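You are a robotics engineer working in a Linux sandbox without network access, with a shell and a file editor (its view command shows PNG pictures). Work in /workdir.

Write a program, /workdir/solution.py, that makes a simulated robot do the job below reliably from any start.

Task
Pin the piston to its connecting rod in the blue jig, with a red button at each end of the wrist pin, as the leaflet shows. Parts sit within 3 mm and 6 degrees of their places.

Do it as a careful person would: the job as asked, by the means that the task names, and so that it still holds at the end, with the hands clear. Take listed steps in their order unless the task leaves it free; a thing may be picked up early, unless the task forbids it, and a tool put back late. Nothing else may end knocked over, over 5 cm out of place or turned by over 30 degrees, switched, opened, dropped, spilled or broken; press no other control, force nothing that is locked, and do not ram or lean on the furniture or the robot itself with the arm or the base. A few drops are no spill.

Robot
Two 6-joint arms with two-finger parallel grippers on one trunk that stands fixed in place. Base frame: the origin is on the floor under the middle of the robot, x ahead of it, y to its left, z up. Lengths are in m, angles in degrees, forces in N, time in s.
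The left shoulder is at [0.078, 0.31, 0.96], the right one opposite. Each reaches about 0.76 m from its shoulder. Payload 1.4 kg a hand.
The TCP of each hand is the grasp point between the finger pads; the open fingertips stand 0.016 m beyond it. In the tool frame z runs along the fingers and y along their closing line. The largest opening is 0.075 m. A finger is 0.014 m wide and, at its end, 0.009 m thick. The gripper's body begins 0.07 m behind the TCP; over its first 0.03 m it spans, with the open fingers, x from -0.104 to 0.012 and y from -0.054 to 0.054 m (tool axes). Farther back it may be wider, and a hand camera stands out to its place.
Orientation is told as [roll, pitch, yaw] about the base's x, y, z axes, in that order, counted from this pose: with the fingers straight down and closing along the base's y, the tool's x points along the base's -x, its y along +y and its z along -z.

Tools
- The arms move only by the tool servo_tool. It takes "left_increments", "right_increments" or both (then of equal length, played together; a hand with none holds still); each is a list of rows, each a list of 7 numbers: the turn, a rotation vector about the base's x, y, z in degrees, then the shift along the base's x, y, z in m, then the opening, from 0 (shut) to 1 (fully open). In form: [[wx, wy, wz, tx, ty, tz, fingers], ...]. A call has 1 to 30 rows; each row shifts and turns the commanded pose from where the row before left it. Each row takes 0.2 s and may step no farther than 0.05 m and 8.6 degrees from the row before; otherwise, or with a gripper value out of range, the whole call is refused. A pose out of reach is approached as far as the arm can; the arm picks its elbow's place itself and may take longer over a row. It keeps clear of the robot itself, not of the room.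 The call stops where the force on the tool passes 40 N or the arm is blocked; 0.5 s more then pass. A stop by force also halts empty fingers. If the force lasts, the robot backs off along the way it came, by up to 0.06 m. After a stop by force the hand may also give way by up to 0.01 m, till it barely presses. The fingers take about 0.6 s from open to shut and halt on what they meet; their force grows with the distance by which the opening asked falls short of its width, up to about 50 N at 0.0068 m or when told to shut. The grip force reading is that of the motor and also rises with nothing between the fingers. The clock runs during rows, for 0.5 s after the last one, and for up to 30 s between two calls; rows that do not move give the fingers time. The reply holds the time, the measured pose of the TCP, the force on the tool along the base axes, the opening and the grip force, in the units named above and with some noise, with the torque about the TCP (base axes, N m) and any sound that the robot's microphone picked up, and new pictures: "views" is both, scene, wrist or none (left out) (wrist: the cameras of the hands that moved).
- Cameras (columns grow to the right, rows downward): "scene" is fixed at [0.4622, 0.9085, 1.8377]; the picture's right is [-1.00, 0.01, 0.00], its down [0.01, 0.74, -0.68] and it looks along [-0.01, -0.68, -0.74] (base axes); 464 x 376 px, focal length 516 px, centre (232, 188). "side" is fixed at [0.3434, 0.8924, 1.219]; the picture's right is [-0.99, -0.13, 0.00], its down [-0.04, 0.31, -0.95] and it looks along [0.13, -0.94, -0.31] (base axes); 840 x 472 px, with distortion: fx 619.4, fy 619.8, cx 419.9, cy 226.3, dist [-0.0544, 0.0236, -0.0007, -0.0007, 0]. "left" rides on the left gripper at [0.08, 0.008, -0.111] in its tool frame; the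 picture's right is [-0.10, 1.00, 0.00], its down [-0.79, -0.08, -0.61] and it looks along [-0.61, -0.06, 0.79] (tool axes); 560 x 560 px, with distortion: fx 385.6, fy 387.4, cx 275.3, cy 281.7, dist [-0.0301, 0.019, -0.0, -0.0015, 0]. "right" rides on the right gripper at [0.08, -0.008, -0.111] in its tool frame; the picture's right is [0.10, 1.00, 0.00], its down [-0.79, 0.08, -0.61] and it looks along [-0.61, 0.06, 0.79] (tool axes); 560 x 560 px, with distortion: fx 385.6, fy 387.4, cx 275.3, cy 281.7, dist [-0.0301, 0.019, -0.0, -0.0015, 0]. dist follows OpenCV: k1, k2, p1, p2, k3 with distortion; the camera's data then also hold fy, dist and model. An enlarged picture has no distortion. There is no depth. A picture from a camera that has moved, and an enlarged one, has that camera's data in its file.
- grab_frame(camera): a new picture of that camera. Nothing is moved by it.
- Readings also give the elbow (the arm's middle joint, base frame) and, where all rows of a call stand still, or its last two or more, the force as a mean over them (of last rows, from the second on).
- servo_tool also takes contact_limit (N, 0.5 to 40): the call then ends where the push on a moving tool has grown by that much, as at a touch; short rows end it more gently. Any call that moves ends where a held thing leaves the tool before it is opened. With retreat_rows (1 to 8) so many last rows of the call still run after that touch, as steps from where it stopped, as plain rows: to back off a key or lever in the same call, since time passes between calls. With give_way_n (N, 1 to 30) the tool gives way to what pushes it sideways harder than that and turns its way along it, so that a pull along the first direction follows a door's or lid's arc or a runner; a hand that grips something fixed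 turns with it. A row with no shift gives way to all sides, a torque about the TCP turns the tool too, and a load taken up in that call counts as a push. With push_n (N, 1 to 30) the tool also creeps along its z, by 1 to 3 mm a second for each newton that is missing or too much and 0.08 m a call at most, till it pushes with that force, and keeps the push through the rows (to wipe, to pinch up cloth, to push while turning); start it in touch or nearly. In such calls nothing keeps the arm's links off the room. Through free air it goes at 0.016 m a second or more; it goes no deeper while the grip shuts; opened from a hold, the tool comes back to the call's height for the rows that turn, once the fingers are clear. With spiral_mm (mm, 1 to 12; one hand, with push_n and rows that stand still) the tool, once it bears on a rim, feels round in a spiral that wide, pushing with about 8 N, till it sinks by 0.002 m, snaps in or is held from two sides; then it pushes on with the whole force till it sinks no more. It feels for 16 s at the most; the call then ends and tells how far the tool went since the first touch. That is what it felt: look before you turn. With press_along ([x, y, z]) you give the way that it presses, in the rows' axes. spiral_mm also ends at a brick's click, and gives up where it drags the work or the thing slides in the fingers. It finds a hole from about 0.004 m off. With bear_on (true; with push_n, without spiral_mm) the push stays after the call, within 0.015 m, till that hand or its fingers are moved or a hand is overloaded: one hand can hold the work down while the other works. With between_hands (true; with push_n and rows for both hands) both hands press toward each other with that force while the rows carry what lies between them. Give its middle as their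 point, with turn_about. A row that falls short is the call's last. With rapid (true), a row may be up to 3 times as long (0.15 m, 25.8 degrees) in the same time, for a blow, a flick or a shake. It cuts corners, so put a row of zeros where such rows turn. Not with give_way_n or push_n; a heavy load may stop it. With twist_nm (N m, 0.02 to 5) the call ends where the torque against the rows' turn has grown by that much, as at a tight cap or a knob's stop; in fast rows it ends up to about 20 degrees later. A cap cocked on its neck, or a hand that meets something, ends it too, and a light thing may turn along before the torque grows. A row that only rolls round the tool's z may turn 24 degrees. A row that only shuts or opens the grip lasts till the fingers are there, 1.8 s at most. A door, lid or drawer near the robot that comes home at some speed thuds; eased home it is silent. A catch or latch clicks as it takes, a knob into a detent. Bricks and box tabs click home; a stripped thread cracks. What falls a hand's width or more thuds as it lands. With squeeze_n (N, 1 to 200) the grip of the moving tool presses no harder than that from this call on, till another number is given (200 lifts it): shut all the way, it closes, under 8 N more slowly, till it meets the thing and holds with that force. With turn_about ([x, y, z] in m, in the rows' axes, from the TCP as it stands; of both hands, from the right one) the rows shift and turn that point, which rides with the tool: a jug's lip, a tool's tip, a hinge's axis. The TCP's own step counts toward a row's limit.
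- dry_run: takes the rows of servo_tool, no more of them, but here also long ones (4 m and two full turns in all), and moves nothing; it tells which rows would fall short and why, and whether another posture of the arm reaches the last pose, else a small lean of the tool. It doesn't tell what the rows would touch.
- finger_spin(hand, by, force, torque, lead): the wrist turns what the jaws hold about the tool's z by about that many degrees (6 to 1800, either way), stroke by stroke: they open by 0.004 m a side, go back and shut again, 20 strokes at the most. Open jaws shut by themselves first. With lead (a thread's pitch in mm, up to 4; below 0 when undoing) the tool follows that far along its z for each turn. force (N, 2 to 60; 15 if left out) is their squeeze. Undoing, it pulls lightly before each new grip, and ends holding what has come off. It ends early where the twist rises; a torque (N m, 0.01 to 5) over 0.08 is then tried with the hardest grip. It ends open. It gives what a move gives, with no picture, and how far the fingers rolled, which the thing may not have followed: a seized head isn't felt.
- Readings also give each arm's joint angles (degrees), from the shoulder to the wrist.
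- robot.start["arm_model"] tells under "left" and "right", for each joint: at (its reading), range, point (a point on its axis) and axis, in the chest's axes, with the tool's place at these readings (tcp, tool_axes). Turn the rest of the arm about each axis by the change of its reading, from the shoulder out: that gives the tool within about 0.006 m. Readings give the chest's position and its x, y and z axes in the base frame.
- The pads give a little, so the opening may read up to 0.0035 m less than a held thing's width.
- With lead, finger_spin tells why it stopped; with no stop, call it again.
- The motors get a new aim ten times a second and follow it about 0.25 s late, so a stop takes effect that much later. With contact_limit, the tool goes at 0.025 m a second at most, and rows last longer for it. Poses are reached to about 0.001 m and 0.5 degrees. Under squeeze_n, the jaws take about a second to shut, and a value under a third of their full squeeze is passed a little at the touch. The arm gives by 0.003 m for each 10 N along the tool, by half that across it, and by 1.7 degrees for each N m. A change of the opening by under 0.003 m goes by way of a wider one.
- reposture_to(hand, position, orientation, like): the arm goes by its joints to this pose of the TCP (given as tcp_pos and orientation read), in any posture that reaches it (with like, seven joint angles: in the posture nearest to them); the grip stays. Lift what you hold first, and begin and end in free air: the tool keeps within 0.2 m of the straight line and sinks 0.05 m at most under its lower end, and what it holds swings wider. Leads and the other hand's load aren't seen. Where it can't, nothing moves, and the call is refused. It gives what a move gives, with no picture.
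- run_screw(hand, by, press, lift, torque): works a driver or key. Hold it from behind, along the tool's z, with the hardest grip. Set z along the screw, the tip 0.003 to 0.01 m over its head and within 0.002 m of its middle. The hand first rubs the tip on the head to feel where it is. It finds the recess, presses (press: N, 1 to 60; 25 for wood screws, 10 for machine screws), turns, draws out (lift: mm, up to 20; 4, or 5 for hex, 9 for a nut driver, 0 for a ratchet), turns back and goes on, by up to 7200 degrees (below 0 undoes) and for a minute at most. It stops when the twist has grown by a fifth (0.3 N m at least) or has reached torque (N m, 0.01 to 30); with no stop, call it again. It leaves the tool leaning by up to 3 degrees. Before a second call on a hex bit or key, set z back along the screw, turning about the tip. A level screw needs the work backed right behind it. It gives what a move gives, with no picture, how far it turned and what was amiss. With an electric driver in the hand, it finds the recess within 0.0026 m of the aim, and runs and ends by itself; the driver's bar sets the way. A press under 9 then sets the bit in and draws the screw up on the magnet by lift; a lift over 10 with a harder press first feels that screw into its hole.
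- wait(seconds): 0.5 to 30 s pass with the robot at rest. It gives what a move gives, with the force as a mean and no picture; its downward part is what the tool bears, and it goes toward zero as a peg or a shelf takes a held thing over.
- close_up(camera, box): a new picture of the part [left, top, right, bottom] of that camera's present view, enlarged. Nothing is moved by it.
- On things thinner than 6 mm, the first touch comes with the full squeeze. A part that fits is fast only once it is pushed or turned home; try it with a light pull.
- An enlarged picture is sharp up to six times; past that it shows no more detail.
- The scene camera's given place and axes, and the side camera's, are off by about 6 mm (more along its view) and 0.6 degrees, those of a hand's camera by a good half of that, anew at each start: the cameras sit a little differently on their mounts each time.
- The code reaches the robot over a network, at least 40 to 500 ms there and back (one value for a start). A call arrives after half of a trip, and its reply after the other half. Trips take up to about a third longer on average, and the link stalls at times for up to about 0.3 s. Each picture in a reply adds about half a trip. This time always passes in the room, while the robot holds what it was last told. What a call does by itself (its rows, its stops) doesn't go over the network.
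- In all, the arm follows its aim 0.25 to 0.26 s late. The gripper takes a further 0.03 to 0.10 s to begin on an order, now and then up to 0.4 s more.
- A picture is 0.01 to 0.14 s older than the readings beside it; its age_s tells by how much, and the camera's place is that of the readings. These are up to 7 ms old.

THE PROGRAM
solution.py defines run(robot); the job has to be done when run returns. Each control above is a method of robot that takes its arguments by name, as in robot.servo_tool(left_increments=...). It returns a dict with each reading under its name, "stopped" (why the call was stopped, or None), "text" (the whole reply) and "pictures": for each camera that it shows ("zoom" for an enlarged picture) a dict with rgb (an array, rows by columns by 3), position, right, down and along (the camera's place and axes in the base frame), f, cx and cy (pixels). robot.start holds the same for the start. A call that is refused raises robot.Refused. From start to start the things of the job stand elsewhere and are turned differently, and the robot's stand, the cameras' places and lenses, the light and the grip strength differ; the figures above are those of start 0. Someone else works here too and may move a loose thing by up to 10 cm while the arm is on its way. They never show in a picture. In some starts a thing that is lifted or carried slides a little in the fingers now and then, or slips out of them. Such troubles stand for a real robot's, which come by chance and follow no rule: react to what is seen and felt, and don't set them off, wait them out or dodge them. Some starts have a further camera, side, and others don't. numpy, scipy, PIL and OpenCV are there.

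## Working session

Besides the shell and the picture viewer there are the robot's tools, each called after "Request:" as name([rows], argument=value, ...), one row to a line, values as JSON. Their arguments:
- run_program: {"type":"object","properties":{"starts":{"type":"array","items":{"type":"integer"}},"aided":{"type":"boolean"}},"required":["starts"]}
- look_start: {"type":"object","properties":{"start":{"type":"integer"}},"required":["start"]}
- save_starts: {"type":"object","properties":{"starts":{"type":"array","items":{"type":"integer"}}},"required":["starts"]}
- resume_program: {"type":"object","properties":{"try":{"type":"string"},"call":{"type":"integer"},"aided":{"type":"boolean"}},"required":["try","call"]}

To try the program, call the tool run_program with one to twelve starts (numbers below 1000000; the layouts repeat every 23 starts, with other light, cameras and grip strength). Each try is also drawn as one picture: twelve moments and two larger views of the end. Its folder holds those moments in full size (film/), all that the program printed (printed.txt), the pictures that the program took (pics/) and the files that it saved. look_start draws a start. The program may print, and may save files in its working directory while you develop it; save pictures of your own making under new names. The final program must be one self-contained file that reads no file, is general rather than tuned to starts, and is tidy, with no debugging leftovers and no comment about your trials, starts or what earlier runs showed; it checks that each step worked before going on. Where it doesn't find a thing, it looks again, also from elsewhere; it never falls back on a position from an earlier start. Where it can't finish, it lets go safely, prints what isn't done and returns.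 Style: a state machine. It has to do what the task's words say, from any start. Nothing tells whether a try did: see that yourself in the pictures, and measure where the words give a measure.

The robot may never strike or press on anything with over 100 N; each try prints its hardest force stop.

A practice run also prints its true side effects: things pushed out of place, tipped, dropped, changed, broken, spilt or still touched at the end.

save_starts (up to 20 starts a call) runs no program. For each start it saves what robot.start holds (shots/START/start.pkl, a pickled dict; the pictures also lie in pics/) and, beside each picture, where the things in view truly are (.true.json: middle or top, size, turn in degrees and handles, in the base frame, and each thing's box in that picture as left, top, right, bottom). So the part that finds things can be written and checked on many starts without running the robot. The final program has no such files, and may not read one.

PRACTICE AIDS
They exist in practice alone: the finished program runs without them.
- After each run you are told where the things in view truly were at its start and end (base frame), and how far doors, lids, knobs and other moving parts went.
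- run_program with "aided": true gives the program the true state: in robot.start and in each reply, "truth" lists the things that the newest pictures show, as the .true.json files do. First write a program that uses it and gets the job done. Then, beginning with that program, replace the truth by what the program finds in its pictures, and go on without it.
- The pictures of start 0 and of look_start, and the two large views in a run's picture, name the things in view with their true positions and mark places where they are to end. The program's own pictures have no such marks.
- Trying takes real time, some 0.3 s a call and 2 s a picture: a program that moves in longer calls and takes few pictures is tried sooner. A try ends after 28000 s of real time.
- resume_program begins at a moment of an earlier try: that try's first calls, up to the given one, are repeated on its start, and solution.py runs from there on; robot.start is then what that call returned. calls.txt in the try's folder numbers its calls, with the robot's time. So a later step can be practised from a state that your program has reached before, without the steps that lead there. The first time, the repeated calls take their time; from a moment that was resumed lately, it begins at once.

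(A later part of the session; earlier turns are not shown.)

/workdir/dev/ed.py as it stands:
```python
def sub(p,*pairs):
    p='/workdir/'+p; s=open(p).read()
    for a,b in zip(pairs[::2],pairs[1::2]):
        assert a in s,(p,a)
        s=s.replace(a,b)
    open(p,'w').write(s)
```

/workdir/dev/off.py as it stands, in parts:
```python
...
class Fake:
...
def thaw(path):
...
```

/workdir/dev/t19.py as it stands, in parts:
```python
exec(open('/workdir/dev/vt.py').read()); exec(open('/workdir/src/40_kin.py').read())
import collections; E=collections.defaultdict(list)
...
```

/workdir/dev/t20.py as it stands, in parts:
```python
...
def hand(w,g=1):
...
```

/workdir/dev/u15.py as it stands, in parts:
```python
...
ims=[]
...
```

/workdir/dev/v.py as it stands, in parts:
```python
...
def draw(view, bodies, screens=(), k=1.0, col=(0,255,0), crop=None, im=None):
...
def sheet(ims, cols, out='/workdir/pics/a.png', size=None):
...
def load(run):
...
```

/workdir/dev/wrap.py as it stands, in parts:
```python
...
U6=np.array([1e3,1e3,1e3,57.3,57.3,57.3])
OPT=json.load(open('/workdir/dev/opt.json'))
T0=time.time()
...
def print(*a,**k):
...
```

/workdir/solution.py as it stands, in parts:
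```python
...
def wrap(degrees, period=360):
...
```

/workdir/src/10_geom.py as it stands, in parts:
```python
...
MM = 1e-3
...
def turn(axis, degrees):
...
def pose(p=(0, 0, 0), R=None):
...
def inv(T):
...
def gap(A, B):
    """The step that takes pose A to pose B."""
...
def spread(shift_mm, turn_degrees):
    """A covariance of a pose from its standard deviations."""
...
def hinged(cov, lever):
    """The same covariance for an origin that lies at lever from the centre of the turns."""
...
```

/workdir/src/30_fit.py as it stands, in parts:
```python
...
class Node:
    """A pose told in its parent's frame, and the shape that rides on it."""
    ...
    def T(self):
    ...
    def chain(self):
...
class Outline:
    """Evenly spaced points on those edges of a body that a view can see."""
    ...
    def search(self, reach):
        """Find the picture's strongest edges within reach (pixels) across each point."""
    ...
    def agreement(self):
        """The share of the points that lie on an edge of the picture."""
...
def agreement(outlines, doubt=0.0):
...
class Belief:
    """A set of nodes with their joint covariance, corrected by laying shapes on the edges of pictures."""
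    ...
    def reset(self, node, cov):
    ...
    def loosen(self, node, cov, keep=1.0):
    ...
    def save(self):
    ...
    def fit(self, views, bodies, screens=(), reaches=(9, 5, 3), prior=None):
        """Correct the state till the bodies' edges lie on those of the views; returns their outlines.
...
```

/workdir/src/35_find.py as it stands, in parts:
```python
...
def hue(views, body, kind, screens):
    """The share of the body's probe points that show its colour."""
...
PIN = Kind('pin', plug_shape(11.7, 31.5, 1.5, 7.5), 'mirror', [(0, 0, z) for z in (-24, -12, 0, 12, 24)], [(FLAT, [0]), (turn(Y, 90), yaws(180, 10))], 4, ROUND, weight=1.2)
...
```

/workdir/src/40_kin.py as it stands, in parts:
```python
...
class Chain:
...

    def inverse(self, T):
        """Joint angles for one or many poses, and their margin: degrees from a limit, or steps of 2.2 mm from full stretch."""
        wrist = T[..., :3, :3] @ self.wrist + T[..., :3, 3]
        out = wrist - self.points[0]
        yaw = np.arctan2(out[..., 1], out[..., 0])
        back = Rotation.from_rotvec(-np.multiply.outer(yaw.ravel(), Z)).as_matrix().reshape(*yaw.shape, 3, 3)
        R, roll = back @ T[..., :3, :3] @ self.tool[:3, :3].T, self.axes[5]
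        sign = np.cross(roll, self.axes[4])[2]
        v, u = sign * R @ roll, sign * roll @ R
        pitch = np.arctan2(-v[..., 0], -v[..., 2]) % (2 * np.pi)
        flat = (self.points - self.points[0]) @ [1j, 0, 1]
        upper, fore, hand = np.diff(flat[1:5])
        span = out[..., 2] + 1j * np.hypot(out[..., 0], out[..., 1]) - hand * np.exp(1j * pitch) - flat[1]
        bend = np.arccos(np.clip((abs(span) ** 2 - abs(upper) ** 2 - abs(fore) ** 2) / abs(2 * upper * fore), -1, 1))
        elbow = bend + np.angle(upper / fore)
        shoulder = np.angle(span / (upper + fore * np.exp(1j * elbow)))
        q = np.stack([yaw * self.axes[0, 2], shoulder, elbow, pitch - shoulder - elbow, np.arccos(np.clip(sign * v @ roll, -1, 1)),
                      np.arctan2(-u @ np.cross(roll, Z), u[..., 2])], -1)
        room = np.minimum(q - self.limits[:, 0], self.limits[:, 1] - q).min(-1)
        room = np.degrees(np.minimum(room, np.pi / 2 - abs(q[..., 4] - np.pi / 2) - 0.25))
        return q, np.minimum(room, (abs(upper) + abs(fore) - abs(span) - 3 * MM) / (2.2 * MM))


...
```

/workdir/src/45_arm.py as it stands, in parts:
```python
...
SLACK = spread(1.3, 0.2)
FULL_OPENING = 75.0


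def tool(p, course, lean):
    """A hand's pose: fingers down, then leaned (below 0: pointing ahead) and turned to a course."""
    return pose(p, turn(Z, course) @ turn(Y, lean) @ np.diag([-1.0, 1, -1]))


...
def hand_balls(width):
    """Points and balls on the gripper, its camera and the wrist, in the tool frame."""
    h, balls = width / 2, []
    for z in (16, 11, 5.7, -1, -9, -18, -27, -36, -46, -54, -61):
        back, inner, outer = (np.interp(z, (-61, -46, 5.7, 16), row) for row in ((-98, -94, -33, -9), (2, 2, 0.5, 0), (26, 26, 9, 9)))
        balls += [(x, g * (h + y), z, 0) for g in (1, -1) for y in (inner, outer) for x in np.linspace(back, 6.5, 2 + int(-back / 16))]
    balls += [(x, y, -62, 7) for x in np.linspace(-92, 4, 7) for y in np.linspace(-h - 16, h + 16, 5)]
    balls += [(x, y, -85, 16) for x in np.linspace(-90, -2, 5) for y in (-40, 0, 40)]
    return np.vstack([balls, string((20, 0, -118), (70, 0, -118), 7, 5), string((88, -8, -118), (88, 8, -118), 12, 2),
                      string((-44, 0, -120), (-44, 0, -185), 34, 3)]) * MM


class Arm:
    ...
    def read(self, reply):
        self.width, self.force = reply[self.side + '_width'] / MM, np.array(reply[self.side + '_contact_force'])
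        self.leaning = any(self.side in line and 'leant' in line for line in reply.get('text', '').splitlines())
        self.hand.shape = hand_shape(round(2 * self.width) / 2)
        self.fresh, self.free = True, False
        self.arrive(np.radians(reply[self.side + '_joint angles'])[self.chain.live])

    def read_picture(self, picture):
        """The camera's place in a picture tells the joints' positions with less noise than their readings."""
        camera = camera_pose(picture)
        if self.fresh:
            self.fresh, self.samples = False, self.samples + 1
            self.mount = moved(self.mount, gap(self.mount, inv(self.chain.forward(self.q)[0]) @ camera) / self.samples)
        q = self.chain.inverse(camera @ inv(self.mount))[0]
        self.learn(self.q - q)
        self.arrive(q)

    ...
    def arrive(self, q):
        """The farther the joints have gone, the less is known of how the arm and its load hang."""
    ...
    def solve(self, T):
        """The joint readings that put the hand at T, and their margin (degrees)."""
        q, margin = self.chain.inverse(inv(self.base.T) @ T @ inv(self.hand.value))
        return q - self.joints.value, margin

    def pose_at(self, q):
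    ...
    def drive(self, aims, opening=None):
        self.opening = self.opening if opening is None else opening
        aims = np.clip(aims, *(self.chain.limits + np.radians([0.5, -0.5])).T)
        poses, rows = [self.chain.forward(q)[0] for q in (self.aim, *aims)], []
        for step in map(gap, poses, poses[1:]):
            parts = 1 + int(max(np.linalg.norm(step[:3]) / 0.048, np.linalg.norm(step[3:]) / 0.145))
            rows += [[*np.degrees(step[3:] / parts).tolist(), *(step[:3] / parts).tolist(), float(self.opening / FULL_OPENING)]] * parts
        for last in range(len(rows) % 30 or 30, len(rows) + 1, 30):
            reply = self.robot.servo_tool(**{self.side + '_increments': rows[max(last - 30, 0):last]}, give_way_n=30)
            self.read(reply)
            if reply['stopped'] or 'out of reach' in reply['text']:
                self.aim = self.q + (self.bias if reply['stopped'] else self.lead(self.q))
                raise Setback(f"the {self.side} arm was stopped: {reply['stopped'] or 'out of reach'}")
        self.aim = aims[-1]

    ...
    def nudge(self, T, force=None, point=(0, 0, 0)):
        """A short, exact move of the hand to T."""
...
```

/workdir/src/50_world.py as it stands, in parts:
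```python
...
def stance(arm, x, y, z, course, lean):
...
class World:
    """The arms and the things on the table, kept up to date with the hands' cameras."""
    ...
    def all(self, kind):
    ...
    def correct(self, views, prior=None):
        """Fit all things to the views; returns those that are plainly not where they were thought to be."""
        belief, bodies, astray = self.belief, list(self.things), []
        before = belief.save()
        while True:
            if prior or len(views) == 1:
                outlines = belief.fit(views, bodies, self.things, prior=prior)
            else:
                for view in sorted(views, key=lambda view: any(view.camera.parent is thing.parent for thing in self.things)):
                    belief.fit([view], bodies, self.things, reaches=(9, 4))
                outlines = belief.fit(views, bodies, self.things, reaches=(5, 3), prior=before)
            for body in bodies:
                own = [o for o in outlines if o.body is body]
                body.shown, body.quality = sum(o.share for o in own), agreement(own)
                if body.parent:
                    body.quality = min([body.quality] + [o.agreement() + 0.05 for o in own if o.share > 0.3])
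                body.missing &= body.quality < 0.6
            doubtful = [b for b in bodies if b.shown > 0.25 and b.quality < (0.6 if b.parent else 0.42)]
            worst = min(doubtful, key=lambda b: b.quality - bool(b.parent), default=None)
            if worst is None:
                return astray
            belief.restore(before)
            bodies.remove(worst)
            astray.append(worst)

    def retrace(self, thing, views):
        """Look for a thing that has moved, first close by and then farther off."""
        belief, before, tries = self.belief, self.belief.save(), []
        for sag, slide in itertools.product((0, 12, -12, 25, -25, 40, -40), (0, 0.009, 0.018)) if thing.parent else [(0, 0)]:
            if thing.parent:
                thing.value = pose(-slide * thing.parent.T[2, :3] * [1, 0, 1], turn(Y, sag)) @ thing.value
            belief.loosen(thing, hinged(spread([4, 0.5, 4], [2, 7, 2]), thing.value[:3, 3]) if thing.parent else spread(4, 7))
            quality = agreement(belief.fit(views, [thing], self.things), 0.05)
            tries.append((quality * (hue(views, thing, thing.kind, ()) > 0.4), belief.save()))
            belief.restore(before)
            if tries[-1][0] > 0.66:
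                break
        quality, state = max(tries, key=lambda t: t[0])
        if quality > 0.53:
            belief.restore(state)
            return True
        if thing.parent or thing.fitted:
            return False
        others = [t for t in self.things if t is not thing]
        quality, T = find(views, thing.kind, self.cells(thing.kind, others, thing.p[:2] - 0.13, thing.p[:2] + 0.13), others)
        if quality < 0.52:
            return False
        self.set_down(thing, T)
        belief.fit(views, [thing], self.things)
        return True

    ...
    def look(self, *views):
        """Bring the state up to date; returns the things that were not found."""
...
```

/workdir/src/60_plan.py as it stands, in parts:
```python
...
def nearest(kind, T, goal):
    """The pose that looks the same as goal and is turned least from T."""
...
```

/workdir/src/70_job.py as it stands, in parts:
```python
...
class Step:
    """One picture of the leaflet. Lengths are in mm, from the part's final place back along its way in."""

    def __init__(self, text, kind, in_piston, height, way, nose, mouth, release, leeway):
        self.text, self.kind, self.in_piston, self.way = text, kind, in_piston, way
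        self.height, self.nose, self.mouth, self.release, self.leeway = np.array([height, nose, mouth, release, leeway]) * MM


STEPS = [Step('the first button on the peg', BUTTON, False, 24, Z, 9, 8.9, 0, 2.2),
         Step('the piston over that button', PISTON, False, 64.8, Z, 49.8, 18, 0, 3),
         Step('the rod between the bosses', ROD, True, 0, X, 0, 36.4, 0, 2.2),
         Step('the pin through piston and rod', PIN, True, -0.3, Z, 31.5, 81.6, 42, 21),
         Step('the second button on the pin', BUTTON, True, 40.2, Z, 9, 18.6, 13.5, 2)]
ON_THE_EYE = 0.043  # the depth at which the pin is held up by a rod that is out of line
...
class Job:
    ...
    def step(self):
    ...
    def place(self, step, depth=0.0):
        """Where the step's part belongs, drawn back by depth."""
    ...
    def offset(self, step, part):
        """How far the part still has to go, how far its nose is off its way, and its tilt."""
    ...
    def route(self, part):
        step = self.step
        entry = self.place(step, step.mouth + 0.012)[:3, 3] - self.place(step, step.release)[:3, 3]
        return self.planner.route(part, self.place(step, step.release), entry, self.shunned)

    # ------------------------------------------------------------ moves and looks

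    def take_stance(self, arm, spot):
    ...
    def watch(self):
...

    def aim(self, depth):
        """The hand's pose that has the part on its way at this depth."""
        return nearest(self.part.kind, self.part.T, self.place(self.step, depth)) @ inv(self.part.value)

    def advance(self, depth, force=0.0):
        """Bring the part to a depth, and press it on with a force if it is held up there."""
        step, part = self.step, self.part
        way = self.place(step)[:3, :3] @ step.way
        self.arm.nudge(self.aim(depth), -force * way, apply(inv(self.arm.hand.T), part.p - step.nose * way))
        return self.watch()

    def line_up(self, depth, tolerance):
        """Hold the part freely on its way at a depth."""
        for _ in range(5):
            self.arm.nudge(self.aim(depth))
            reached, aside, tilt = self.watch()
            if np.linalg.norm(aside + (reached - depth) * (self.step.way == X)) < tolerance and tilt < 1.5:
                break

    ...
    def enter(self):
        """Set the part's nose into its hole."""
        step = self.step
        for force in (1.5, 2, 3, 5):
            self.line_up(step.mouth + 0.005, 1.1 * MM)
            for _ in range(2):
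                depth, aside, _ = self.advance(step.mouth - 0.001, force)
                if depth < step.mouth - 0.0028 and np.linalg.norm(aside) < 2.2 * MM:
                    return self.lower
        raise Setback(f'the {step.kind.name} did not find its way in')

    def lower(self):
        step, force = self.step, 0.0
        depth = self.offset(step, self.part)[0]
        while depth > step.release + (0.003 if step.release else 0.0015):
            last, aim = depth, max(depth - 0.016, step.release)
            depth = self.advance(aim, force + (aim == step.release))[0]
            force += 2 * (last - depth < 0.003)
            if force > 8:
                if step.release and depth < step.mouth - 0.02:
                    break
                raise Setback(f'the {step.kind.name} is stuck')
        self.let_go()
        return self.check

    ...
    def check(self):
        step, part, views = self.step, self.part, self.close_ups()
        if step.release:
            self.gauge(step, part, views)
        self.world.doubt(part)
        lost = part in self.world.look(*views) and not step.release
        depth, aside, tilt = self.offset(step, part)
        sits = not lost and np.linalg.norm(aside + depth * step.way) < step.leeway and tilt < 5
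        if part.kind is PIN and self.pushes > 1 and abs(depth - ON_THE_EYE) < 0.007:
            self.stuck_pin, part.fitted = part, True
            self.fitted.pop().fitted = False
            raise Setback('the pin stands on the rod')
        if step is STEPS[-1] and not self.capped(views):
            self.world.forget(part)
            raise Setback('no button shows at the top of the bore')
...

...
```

```bash
cd /workdir && cat > /tmp/e1.py <<'E'
import sys; sys.path.insert(0,'dev')
from ed import sub
sub('src/40_kin.py',
'''    def inverse(self, T):
        """Joint angles for one or many poses, and their margin: degrees from a limit, or steps of 2.2 mm from full stretch."""''',
'''    def inverse(self, T, offsets=0.0):
        """Joint readings for one or many poses, and their margin: degrees from a limit, or steps of 2.2 mm from full stretch."""''',
'''u[..., 2])], -1)
''','''u[..., 2])], -1) - offsets
''')
sub('src/45_arm.py',
'''        q, margin = self.chain.inverse(inv(self.base.T) @ T @ inv(self.hand.value))
        return q - self.joints.value, margin
''','''        return self.chain.inverse(inv(self.base.T) @ T @ inv(self.hand.value), self.joints.value)
''',
'''        self.arrive(np.radians(reply[self.side + '_joint angles'])[self.chain.live])
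''','''        R = Rotation.from_euler('xyz', reply[self.side + '_orientation'], degrees=True).as_matrix()
        self.arrive(self.chain.inverse(pose(reply[self.side + '_tcp_pos'], R @ DOWN))[0])
''',
'''turn(Y, lean) @ np.diag([-1.0, 1, -1]))''','''turn(Y, lean) @ DOWN)''',
'''FULL_OPENING = 75.0
''','''FULL_OPENING = 75.0
DOWN = np.diag([-1.0, 1, -1])  # the tool's axes with the fingers straight down
''',
'''"""The camera's place in a picture tells the joints' positions with less noise than their readings."""''',
'''"""The camera's place in a picture tells the joints' positions with less noise than the readings do."""''',
'np.radians([0.5, -0.5])','np.radians([1, -1])',
'(88, 8, -118), 12, 2)','(88, 8, -118), 16, 2)')
sub('src/70_job.py',
'''        self.height, self.nose, self.mouth, self.release, self.leeway = np.array([height, nose, mouth, release, leeway]) * MM
''','''        self.height, self.nose, self.mouth, self.release, self.shy = np.array([height, nose, mouth, release, shy]) * MM
        self.leeway = np.array(leeway) * MM
''',
'release, leeway):','release, leeway, shy=0.0):',
'''back along its way in."""''','''back along its way in.

    The part's nose meets its hole at the depth mouth, shy of the jig's back stop, and the fingers open at the depth release."""''',
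'Z, 9, 8.9, 0, 2.2)','Z, 9, 8.9, 0, (5, 5, 2.2))',
'Z, 49.8, 18, 0, 3)','Z, 49.8, 18, 0, (5, 5, 3), 1.6)',
'X, 0, 36.4, 0, 2.2)','X, 0, 36.4, 0, (2, 2, 3))',
'81.6, 42, 21)','81.6, 42, (5, 5, 21))',
'18.6, 13.5, 2)','18.6, 13.5, (5, 5, 2))',
'''    def aim(self, depth):
        """The hand's pose that has the part on its way at this depth."""
        return nearest(self.part.kind, self.part.T, self.place(self.step, depth)) @ inv(self.part.value)

    def advance(self, depth, force=0.0):''','''    def aim(self, depth, shy=0.0):
        """The hand's pose that has the part on its way at this depth."""
        return nearest(self.part.kind, self.part.T, self.place(self.step, depth) @ pose(shy * X)) @ inv(self.part.value)

    def advance(self, depth, force=0.0, shy=0.0):''',
'self.arm.nudge(self.aim(depth), -force * way,','self.arm.nudge(self.aim(depth, shy), -force * way,',
'''        for _ in range(5):
            self.arm.nudge(self.aim(depth))
            reached, aside, tilt = self.watch()
            if np.linalg.norm(aside + (reached - depth) * (self.step.way == X)) < tolerance and tilt < 1.5:
''','''        step = self.step
        for _ in range(5):
            self.arm.nudge(self.aim(depth, step.shy))
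            reached, aside, tilt = self.watch()
            if np.linalg.norm(aside - step.shy * X + (reached - depth) * (step.way == X)) < tolerance and tilt < 1.5:
''',
'''            for _ in range(2):
                depth, aside, _ = self.advance(step.mouth - 0.001, force)
                if depth < step.mouth - 0.0028 and np.linalg.norm(aside) < 2.2 * MM:
                    return self.lower
''','''            for shy in (step.shy, 0):
                depth, aside, _ = self.advance(step.mouth - 0.001, force, shy)
                sunk, off = step.mouth - depth, np.linalg.norm(aside)
                if sunk > 2.8 * MM and off < 2.2 * MM or force > 1.5 and sunk > 1.5 * MM and off < 1.2 * MM:
                    return self.lower
''',
'if step.release and depth < step.mouth - 0.02:','if step.release and depth < step.mouth - (step.mouth - step.release) / 3:',
'sits = not lost and np.linalg.norm(aside + depth * step.way) < step.leeway and tilt < 5','sits = not lost and (abs(aside + depth * step.way) < step.leeway).all() and tilt < 5')
E
python3 /tmp/e1.py && cat > dev/x1.py <<'E'
exec(open('/workdir/dev/off.py').read())
st=pickle.load(open('/workdir/runs/036_start150/start.pkl','rb'))
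W=World(Fake(st)); a=W.arms[0]
for s in [(0.47, 0.29, 0.98, -85, -22),(0.47, 0.29, 0.98, -85, -18),(0.47, 0.29, 0.99, -85, -19),(0.47, 0.29, 1.0, -85, -22),(0.47,0.27,0.98,-80,-20),(0.49, 0.29, 0.98, -85, -22),(0.48, 0.28, 0.985, -85, -20),(0.26,0.11,1.0,-20,0),(0.27,0.11,1.0,-20,0),(0.26,0.11,0.99,-20,0)]:
    q,m=a.solve(stance(a,*s)); print(s,np.degrees(q).round(0),round(float(m),1))
print(np.degrees(a.chain.limits).T)
E
python3 dev/x1.py
```

```text
(0.47, 0.29, 0.98, -85, -22) [ -2.  31.  64.  83.  68. -86.] 4.6
(0.47, 0.29, 0.98, -85, -18) [  0.  31.  63.  84.  72. -85.] 4.5
(0.47, 0.29, 0.99, -85, -19) [ -0.  32.  60.  86.  71. -85.] 1.9
(0.47, 0.29, 1.0, -85, -22) [ -2.  32.  58.  89.  68. -86.] -0.7
(0.47, 0.27, 0.98, -80, -20) [  2.  30.  66.  80.  70. -77.] 8.1
(0.49, 0.29, 0.98, -85, -22) [ -2.  37.  54.  87.  68. -86.] 1.0
(0.48, 0.28, 0.985, -85, -20) [  1.  34.  58.  86.  70. -84.] 2.2
(0.26, 0.11, 1.0, -20, 0) [40. 10. 90. 81. 90. 20.] 7.5
(0.27, 0.11, 1.0, -20, 0) [39. 12. 88. 81. 90. 19.] 7.1
(0.26, 0.11, 0.99, -20, 0) [40. 10. 92. 78. 90. 20.] 9.8
[[-148.  -88.    2.  -88.    2. -118.]
 [ 173.  118.  175.   88.  178.  118.]]
```

```bash
cd /workdir && python3 - <<'E'
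import sys; sys.path.insert(0,'dev')
from ed import sub
sub('src/50_world.py','(0.47, 0.29, 0.98, -85, -22)','(0.47, 0.28, 0.975, -80, -21)')
E
cat dev/q1.py; python3 dev/q1.py runs/034* runs/035* runs/036* 2>&1 | cut -c1-220 | head -40
```

```text
import sys,re,glob,collections,numpy as np
S=collections.defaultdict(list); tm=collections.defaultdict(float)
for f in sum((glob.glob(f'/workdir/runs/{a}*/log.txt') for a in sys.argv[1:]),[]):
    last=None
    for l in open(f):
        m=re.match(r'== (\w+) #(\d+) t=(\d+) cpu=(\d+) step (\d)',l)
        if m:
            st,step=m[1],int(m[5])
            if last: tm[last[0]]+=int(m[3])-last[1]
            last=(st,int(m[3]))
        elif l.startswith('  look') and step<5:
            k=['but','pis','rod','pin','but'][step]; r=re.findall(k+r'(\d\.\d+)/(\d\.\d)',l)
            if r and (k!='but' or step==4 and len(r)==1): S[k,st].append(float(r[-1][0]))
for k in sorted(S): print(k,len(S[k]),np.percentile(S[k],[0,10,50]).round(2))
print(dict(tm))
{}
```

```bash
cd /workdir && python3 dev/q1.py 034 036; for r in runs/034* runs/036*; do echo $r $(awk '/^== /{st=$2; sp=$NF} /^  look/ && sp==3 && st!="fetch"' $r/log.txt | grep -o "pin0\.[0-9]*" | sed 's/pin0.//' | tr '\n' ' '); done
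```

```text
('but', 'carry') 11 [0.61 0.67 0.79]
('but', 'check') 4 [0.55 0.55 0.7 ]
('but', 'enter') 43 [0.71 0.79 0.81]
('but', 'fetch') 37 [0.56 0.64 0.77]
('but', 'park') 6 [0.76 0.76 0.8 ]
('but', 'present') 29 [0.76 0.78 0.82]
('pin', 'carry') 11 [0.65 0.69 0.76]
('pin', 'check') 4 [0.76 0.77 0.78]
('pin', 'enter') 32 [0.57 0.7  0.78]
('pin', 'fetch') 38 [0.57 0.63 0.72]
('pin', 'lower') 20 [0.74 0.76 0.78]
('pin', 'park') 3 [0.55 0.57 0.64]
('pin', 'present') 42 [0.44 0.67 0.76]
('pis', 'carry') 18 [0.49 0.68 0.79]
('pis', 'check') 10 [0.78 0.78 0.8 ]
('pis', 'enter') 92 [0.54 0.66 0.79]
('pis', 'fetch') 52 [0.74 0.76 0.79]
('pis', 'lower') 10 [0.76 0.78 0.8 ]
('pis', 'park') 12 [0.71 0.72 0.78]
('pis', 'present') 43 [0.37 0.46 0.78]
('rod', 'carry') 10 [0.62 0.72 0.77]
('rod', 'centre') 37 [0.73 0.74 0.75]
('rod', 'check') 10 [0.69 0.7  0.77]
('rod', 'fetch') 35 [0.63 0.68 0.73]
('rod', 'park') 3 [0.75 0.75 0.76]
('rod', 'present') 29 [0.68 0.7  0.74]
('rod', 'slide') 44 [0.72 0.74 0.76]
{'survey': 2705.0, 'choose': 0.0, 'fetch': 3234.0, 'carry': 0.0, 'present': 2782.0, 'enter': 1088.0, 'lower': 711.0, 'check': 0.0, 'slide': 264.0, 'centre': 316.0, 'push': 473.0, 'finish': 219.0, 'recover': 96.0, 'put_back': 35.0, 'park': 408.0}
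runs/034_start119 77 66 82 81 81 81 78 78 79 78 79 78
runs/034_start124 80 67 67 76 77 75 76 74 77 76
runs/034_start132 76 74 81 79 79 78 79 79 79 79 78 82
runs/034_start137 80 70 81 79 78 78 78 77 80 80
runs/036_start138 69 73 75 81 79 81 80 78 69 80 79 79 73 76 81
runs/036_start140 74 75 82 80 80 76 77 76 78
runs/036_start143 73 64 73 55 71 69 71 65 44 65 68 67 57 65 69 71 70 70 67 76 75
runs/036_start144 76 70 79 79 78 79 76 76 77
runs/036_start150
runs/036_start154 76 76 83 82 82 83 83 81 83 83 81 81 81 81
```

```bash
cd /workdir && python3 - <<'E'
import sys; sys.path.insert(0,'dev')
from ed import sub
sub('src/50_world.py',
'''        for sag, slide in itertools.product((0, 12, -12, 25, -25, 40, -40), (0, 0.009, 0.018)) if thing.parent else [(0, 0)]:
            if thing.parent:
                thing.value = pose(-slide * thing.parent.T[2, :3] * [1, 0, 1], turn(Y, sag)) @ thing.value
            belief.loosen(thing, hinged(spread([4, 0.5, 4], [2, 7, 2]), thing.value[:3, 3]) if thing.parent else spread(4, 7))
            quality = agreement(belief.fit(views, [thing], self.things), 0.05)
''','''        guesses = [(pose(), spread(4, 7), 0)]
        if thing.parent:
            down, doubt = -thing.parent.T[2, :3] * [1, 0, 1], hinged(spread([4, 0.5, 4], [2, 7, 2]), thing.value[:3, 3])
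            slips = [pose(slide * down, turn(Y, sag)) for sag in (0, 12, -12, 25, -25, 40, -40) for slide in (0, 0.009, 0.018)]
            guesses = [(pose(), 0 * doubt, 0.07)] + [(slip, doubt, 0) for slip in slips]
        for slip, doubt, head_start in guesses:
            thing.value = slip @ thing.value
            belief.loosen(thing, doubt)
            quality = agreement(belief.fit(views, [thing], self.things), 0.05) + head_start
''')
E
export OMP_NUM_THREADS=1; timeout 300 python3 dev/u15.py 036_start143 313 323 326
cat > dev/x2.py <<'E'
exec(open('/workdir/dev/off.py').read())
# fingers in the lookout view
ims=[]
for spec in sys.argv[1:]:
    run,n=spec.split(':')
    J,views=thaw(f'/workdir/runs/{run}*/lk_{int(n):03d}.pkl'); W=J.world; arm=J.arm
    lost=W.look(*views)
    v=[v for v in views if v.camera.parent is not arm.hand][0]
    o=Outline(v,arm.hand,W.things); o.search(3*o.grain); a0=o.agreement()
    ims.append(draw(v,[J.part,arm.hand],W.things)[::-1,::-1])
    b=Belief(); nd=Node(arm.hand.T,arm.hand.shape); b.reset(nd,spread(2,0.5)); v.screens=[]
    os_=b.fit([v],[nd],W.things)
    print(spec,J.part.kind.name,len(o),f'{a0:.2f} -> {agreement(os_):.2f}',(gap(arm.hand.T,nd.T)*U6).round(1))
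sheet(ims,3,size=520)
E
grep -E "^== (enter|lower)" runs/036_start14[04]/log.txt | head -30
```

```text
313 4.7s ['pin'] rod0.81/0.2 pin0.57/1.5 pis0.80/1.0 part 0.50 [0. 0. 0. 0. 0. 0.]
323 0.8s [] rod0.82/0.2 pin0.67/1.5 pis0.81/1.0 part 0.67 [-0.145 -0.086  1.104  0.876  2.056  0.22 ]
326 4.4s ['pin'] rod0.82/0.2 pin0.57/1.3 pis0.80/1.1 part 0.52 [0. 0. 0. 0. 0. 0.]
runs/036_start140/log.txt:== enter #66 t=265 cpu=114 step 0
runs/036_start140/log.txt:== lower #72 t=275 cpu=115 step 0
runs/036_start140/log.txt:== enter #134 t=499 cpu=138 step 1
runs/036_start140/log.txt:== lower #188 t=591 cpu=157 step 1
runs/036_start140/log.txt:== enter #223 t=695 cpu=168 step 1
runs/036_start140/log.txt:== lower #232 t=710 cpu=170 step 1
runs/036_start140/log.txt:== enter #325 t=942 cpu=198 step 3
runs/036_start140/log.txt:== lower #331 t=952 cpu=199 step 3
runs/036_start140/log.txt:== enter #377 t=1108 cpu=218 step 4
runs/036_start140/log.txt:== lower #383 t=1119 cpu=220 step 4
runs/036_start144/log.txt:== enter #63 t=253 cpu=111 step 0
runs/036_start144/log.txt:== lower #75 t=273 cpu=114 step 0
runs/036_start144/log.txt:== enter #134 t=477 cpu=134 step 1
runs/036_start144/log.txt:== enter #200 t=596 cpu=157 step 1
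runs/036_start144/log.txt:== lower #230 t=648 cpu=166 step 1
runs/036_start144/log.txt:== enter #389 t=1060 cpu=216 step 3
runs/036_start144/log.txt:== lower #398 t=1076 cpu=219 step 3
runs/036_start144/log.txt:== enter #443 t=1234 cpu=241 step 4
runs/036_start144/log.txt:== enter #563 t=1553 cpu=286 step 4
runs/036_start144/log.txt:== lower #572 t=1569 cpu=289 step 4
```

```bash
cd /workdir && python3 - <<'E'
import sys; sys.path.insert(0,'dev')
from ed import sub
sub('src/50_world.py',
'quality * (hue(views, thing, thing.kind, ()) > 0.4)','quality * (thing.kind is PIN or hue(views, thing, thing.kind, ()) > 0.4)')
E
export OMP_NUM_THREADS=1; timeout 300 python3 dev/u15.py 036_start143 313 326; timeout 400 python3 dev/x2.py 036_start143:310 036_start143:323 036_start140:66 036_start140:325 036_start140:377 036_start144:443
```

```text
313 2.0s [] rod0.81/0.2 pin0.71/1.5 pis0.81/1.0 part 0.70 [-0.006  0.106 -0.677  1.29  -2.016  1.005]
326 2.8s [] rod0.83/0.2 pin0.61/1.5 pis0.73/1.1 part 0.60 [ 0.324  0.015 -1.097  2.967  0.606  1.926]
036_start143:310 pin 95 0.73 -> 0.86 [0.5 0.1 0.2 0.3 0.5 0.3]
036_start143:323 pin 92 0.33 -> 0.85 [ 0.8 -1.5  0.   0.4  0.4  0.1]
036_start140:66 button 143 0.64 -> 0.86 [ 0.5  0.  -1.2  0.1  0.2  0. ]
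036_start140:325 pin 101 0.62 -> 0.85 [ 1.6  0.6 -1.8  0.   0.5  0.6]
036_start140:377 button 188 0.66 -> 0.83 [ 1.7  0.6 -1.6  0.2  0.6  0.5]
036_start144:443 button 38 0.45 -> 0.85 [ 0.6 -0.2 -0.8 -0.1  0.1 -0.4]
```

View /workdir/pics/a.png

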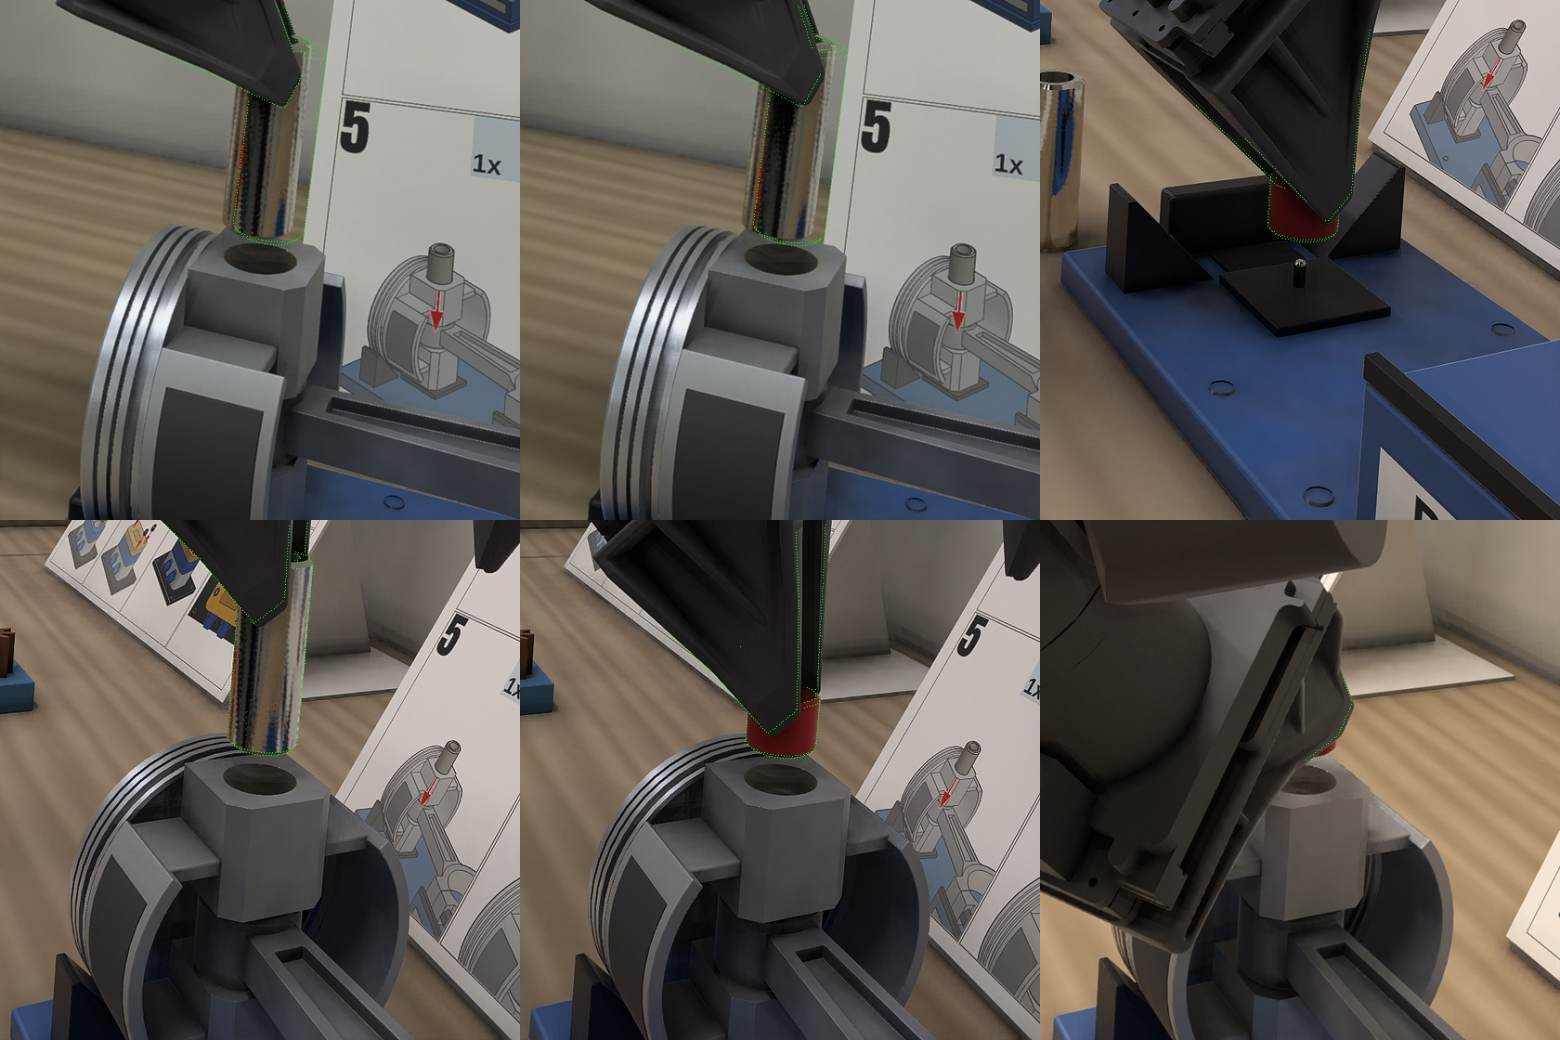

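```bash
cd /workdir && cat > dev/x3.py <<'E'
exec(open('/workdir/dev/off.py').read())
# replay two-view looks of a run and print offsets
for spec in sys.argv[1:]:
    run,a,b=spec.split(':')
    for f in sorted(glob.glob(f'/workdir/runs/{run}*/lk_*.pkl')):
        n=int(f[-7:-4])
        if not int(a)<=n<=int(b): continue
        J,views=thaw(f); W=J.world; t=time.time()
        if len(views)<2 or not J.arm.held: continue
        lost=W.look(*views); d,s,tl=J.offset(J.step,J.part)
        print(run,n,f'{time.time()-t:.1f}s',J.part.kind.name,[b.kind.name for b in lost],f'q {J.part.quality:.2f} depth {d*1e3:.1f} aside {(s*1e3).round(1)} tilt {tl:.1f}')
E
export OMP_NUM_THREADS=1; A="036_start143:305:326 036_start144:436:470 036_start140:60:70 036_start140:250:270"; timeout 280 python3 dev/x3.py $A > /tmp/before.txt
python3 - <<'E'
import sys; sys.path.insert(0,'dev')
from ed import sub
sub('src/50_world.py',
'''        before = belief.save()
        while True:
''','''        before, hands = belief.save(), [arm.hand for arm in self.arms if arm.held]
        while True:
''',
'belief.fit([view], bodies, self.things, reaches=(9, 4))','belief.fit([view], bodies + hands, self.things, reaches=(9, 4))',
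'outlines = belief.fit(views, bodies, self.things, reaches=(5, 3), prior=before)','outlines = belief.fit(views, bodies + hands, self.things, reaches=(5, 3), prior=before)')
E
timeout 280 python3 dev/x3.py $A > /tmp/after.txt; paste -d'|' /tmp/before.txt <(cut -d' ' -f3,5- /tmp/after.txt) | cut -c10-
```

```text
143 305 0.9s pin [] q 0.69 depth 122.1 aside [ 3.  -1.6  0. ] tilt 2.0|1.0s [] q 0.67 depth 122.1 aside [ 3.3 -1.7  0. ] tilt 2.0
143 307 0.7s pin [] q 0.71 depth 123.0 aside [ 3.6 -2.4  0. ] tilt 2.4|0.6s [] q 0.69 depth 122.6 aside [ 3.6 -2.3  0. ] tilt 2.4
143 310 0.7s pin [] q 0.65 depth 91.2 aside [ 1.7 -0.4  0. ] tilt 2.3|0.7s [] q 0.65 depth 91.3 aside [ 1.7 -0.1  0. ] tilt 2.2
143 313 1.8s pin [] q 0.71 depth 94.9 aside [-3.2 -0.7  0. ] tilt 1.8|0.8s [] q 0.67 depth 94.6 aside [-3.3 -1.3  0. ] tilt 1.6
143 317 2.4s pin [] q 0.65 depth 91.8 aside [-15.    1.3   0. ] tilt 3.5|3.8s [] q 0.54 depth 90.5 aside [-9.   2.6  0. ] tilt 1.4
143 320 0.6s pin [] q 0.68 depth 93.8 aside [1.8 0.8 0. ] tilt 2.1|0.7s [] q 0.70 depth 93.8 aside [1.7 0.8 0. ] tilt 2.0
143 323 0.6s pin [] q 0.67 depth 92.4 aside [ 2.6 -3.6  0. ] tilt 2.4|0.7s [] q 0.68 depth 92.4 aside [ 2.5 -3.5  0. ] tilt 2.4
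143 326 2.9s pin [] q 0.61 depth 82.5 aside [ 2.  -2.9  0. ] tilt 2.6|4.2s [] q 0.51 depth 86.9 aside [1.5 1.9 0. ] tilt 3.4
144 437 0.8s button [] q 0.76 depth 55.0 aside [ 1.8 -3.9  0. ] tilt 9.3|1.1s [] q 0.75 depth 53.6 aside [ 0.2 -2.5  0. ] tilt 2.2
144 439 0.6s button [] q 0.78 depth 55.7 aside [ 1.7 -4.   0. ] tilt 9.8|1.0s [] q 0.78 depth 55.8 aside [ 1.8 -4.   0. ] tilt 9.7
144 443 0.7s button [] q 0.81 depth 32.5 aside [ 0.5 -1.1  0. ] tilt 0.9|0.9s [] q 0.81 depth 32.4 aside [ 0.4 -1.2  0. ] tilt 1.1
144 446 0.7s button [] q 0.81 depth 20.7 aside [ 0.6 -0.7  0. ] tilt 1.7|1.1s [] q 0.81 depth 20.5 aside [ 0.5 -0.6  0. ] tilt 1.7
144 449 0.7s button [] q 0.81 depth 24.4 aside [-1.4  1.4  0. ] tilt 1.7|1.0s [] q 0.81 depth 24.3 aside [-1.5  1.4  0. ] tilt 1.5
144 452 0.7s button [] q 0.81 depth 23.7 aside [ 0.2 -0.8  0. ] tilt 1.4|1.1s [] q 0.82 depth 23.9 aside [ 0.4 -1.   0. ] tilt 2.2
144 455 0.6s button [] q 0.81 depth 15.9 aside [ 0.2 -0.3  0. ] tilt 2.6|0.8s [] q 0.81 depth 15.8 aside [ 0.1 -0.2  0. ] tilt 2.6
144 458 0.6s button [] q 0.79 depth 16.6 aside [ 0.4 -0.7  0. ] tilt 0.7|0.9s [] q 0.80 depth 16.4 aside [ 0.3 -0.6  0. ] tilt 0.8
144 461 0.7s button [] q 0.80 depth 23.4 aside [-0.8 -1.2  0. ] tilt 0.5|0.9s [] q 0.80 depth 23.2 aside [-0.8 -1.2  0. ] tilt 0.5
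144 464 0.6s button [] q 0.82 depth 23.7 aside [ 0.9 -0.9  0. ] tilt 2.2|0.8s [] q 0.82 depth 23.7 aside [ 0.9 -0.8  0. ] tilt 2.1
144 467 0.7s button [] q 0.81 depth 25.6 aside [-0.3  2.2  0. ] tilt 1.9|0.8s [] q 0.81 depth 25.6 aside [-0.3  2.3  0. ] tilt 1.9
144 470 0.6s button [] q 0.82 depth 23.2 aside [ 0.7 -1.   0. ] tilt 1.8|0.8s [] q 0.82 depth 23.1 aside [ 0.6 -1.   0. ] tilt 1.9
140 61 0.7s button [] q 0.77 depth 48.5 aside [ 3.8 -2.7  0. ] tilt 0.6|0.8s [] q 0.77 depth 48.4 aside [ 3.8 -2.7  0. ] tilt 0.3
140 63 0.5s button [] q 0.81 depth 48.3 aside [ 3.8 -3.2  0. ] tilt 1.7|0.6s [] q 0.82 depth 48.2 aside [ 3.7 -3.2  0. ] tilt 1.5
140 66 0.6s button [] q 0.82 depth 19.4 aside [-0.2  0.2  0. ] tilt 0.0|0.7s [] q 0.82 depth 19.4 aside [-0.4  0.3  0. ] tilt 0.2
140 69 0.7s button [] q 0.81 depth 13.5 aside [-0.2 -0.1  0. ] tilt 0.2|0.6s [] q 0.81 depth 13.4 aside [-0.4 -0.   0. ] tilt 0.4
140 260 0.7s rod [] q 0.74 depth 52.1 aside [ 0.  -5.2 25.3] tilt 0.7|1.0s [] q 0.73 depth 52.4 aside [ 0.  -4.5 25. ] tilt 0.6
140 262 0.6s rod [] q 0.78 depth 52.8 aside [ 0.  -5.4 25.4] tilt 1.0|0.8s [] q 0.76 depth 52.8 aside [ 0.  -5.2 25.3] tilt 1.0
140 265 0.6s rod [] q 0.78 depth 49.8 aside [ 0. -0. -1.] tilt 0.4|1.1s [] q 0.76 depth 49.7 aside [ 0.   0.4 -1.3] tilt 0.6
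140 268 0.7s rod [] q 0.78 depth 42.6 aside [ 0.   0.9 -0.7] tilt 0.3|1.0s [] q 0.77 depth 42.6 aside [ 0.   1.1 -0.7] tilt 0.4
```

```bash
cd /workdir && python3 - <<'E'
import sys; sys.path.insert(0,'dev')
from ed import sub
sub('dev/wrap.py',"OPT=json.load(open('/workdir/dev/opt.json'))","OPT=OPTIONS")
E
cat > dev/mk.sh <<'E'
#!/bin/bash
# mk.sh 'json options'  -> dev build;  mk.sh final -> clean build
cd /workdir
if [ "$1" = final ]; then cat src/[0-9]*.py > solution.py; else (cat src/[0-9]*.py; echo; echo "OPTIONS=${1:-{\}}"; cat dev/wrap.py) > solution.py; fi
python3 -m py_compile solution.py && echo built $(wc -l < solution.py) $1
E
dev/mk.sh '{"setbacks":6,"minutes":100}'; df -h /workdir | tail -1; du -sh runs
```

```text
built 2176 {"setbacks":6,"minutes":100}
/dev/vda        252G  8.6G   73G  11% /
5.4G	runs
```

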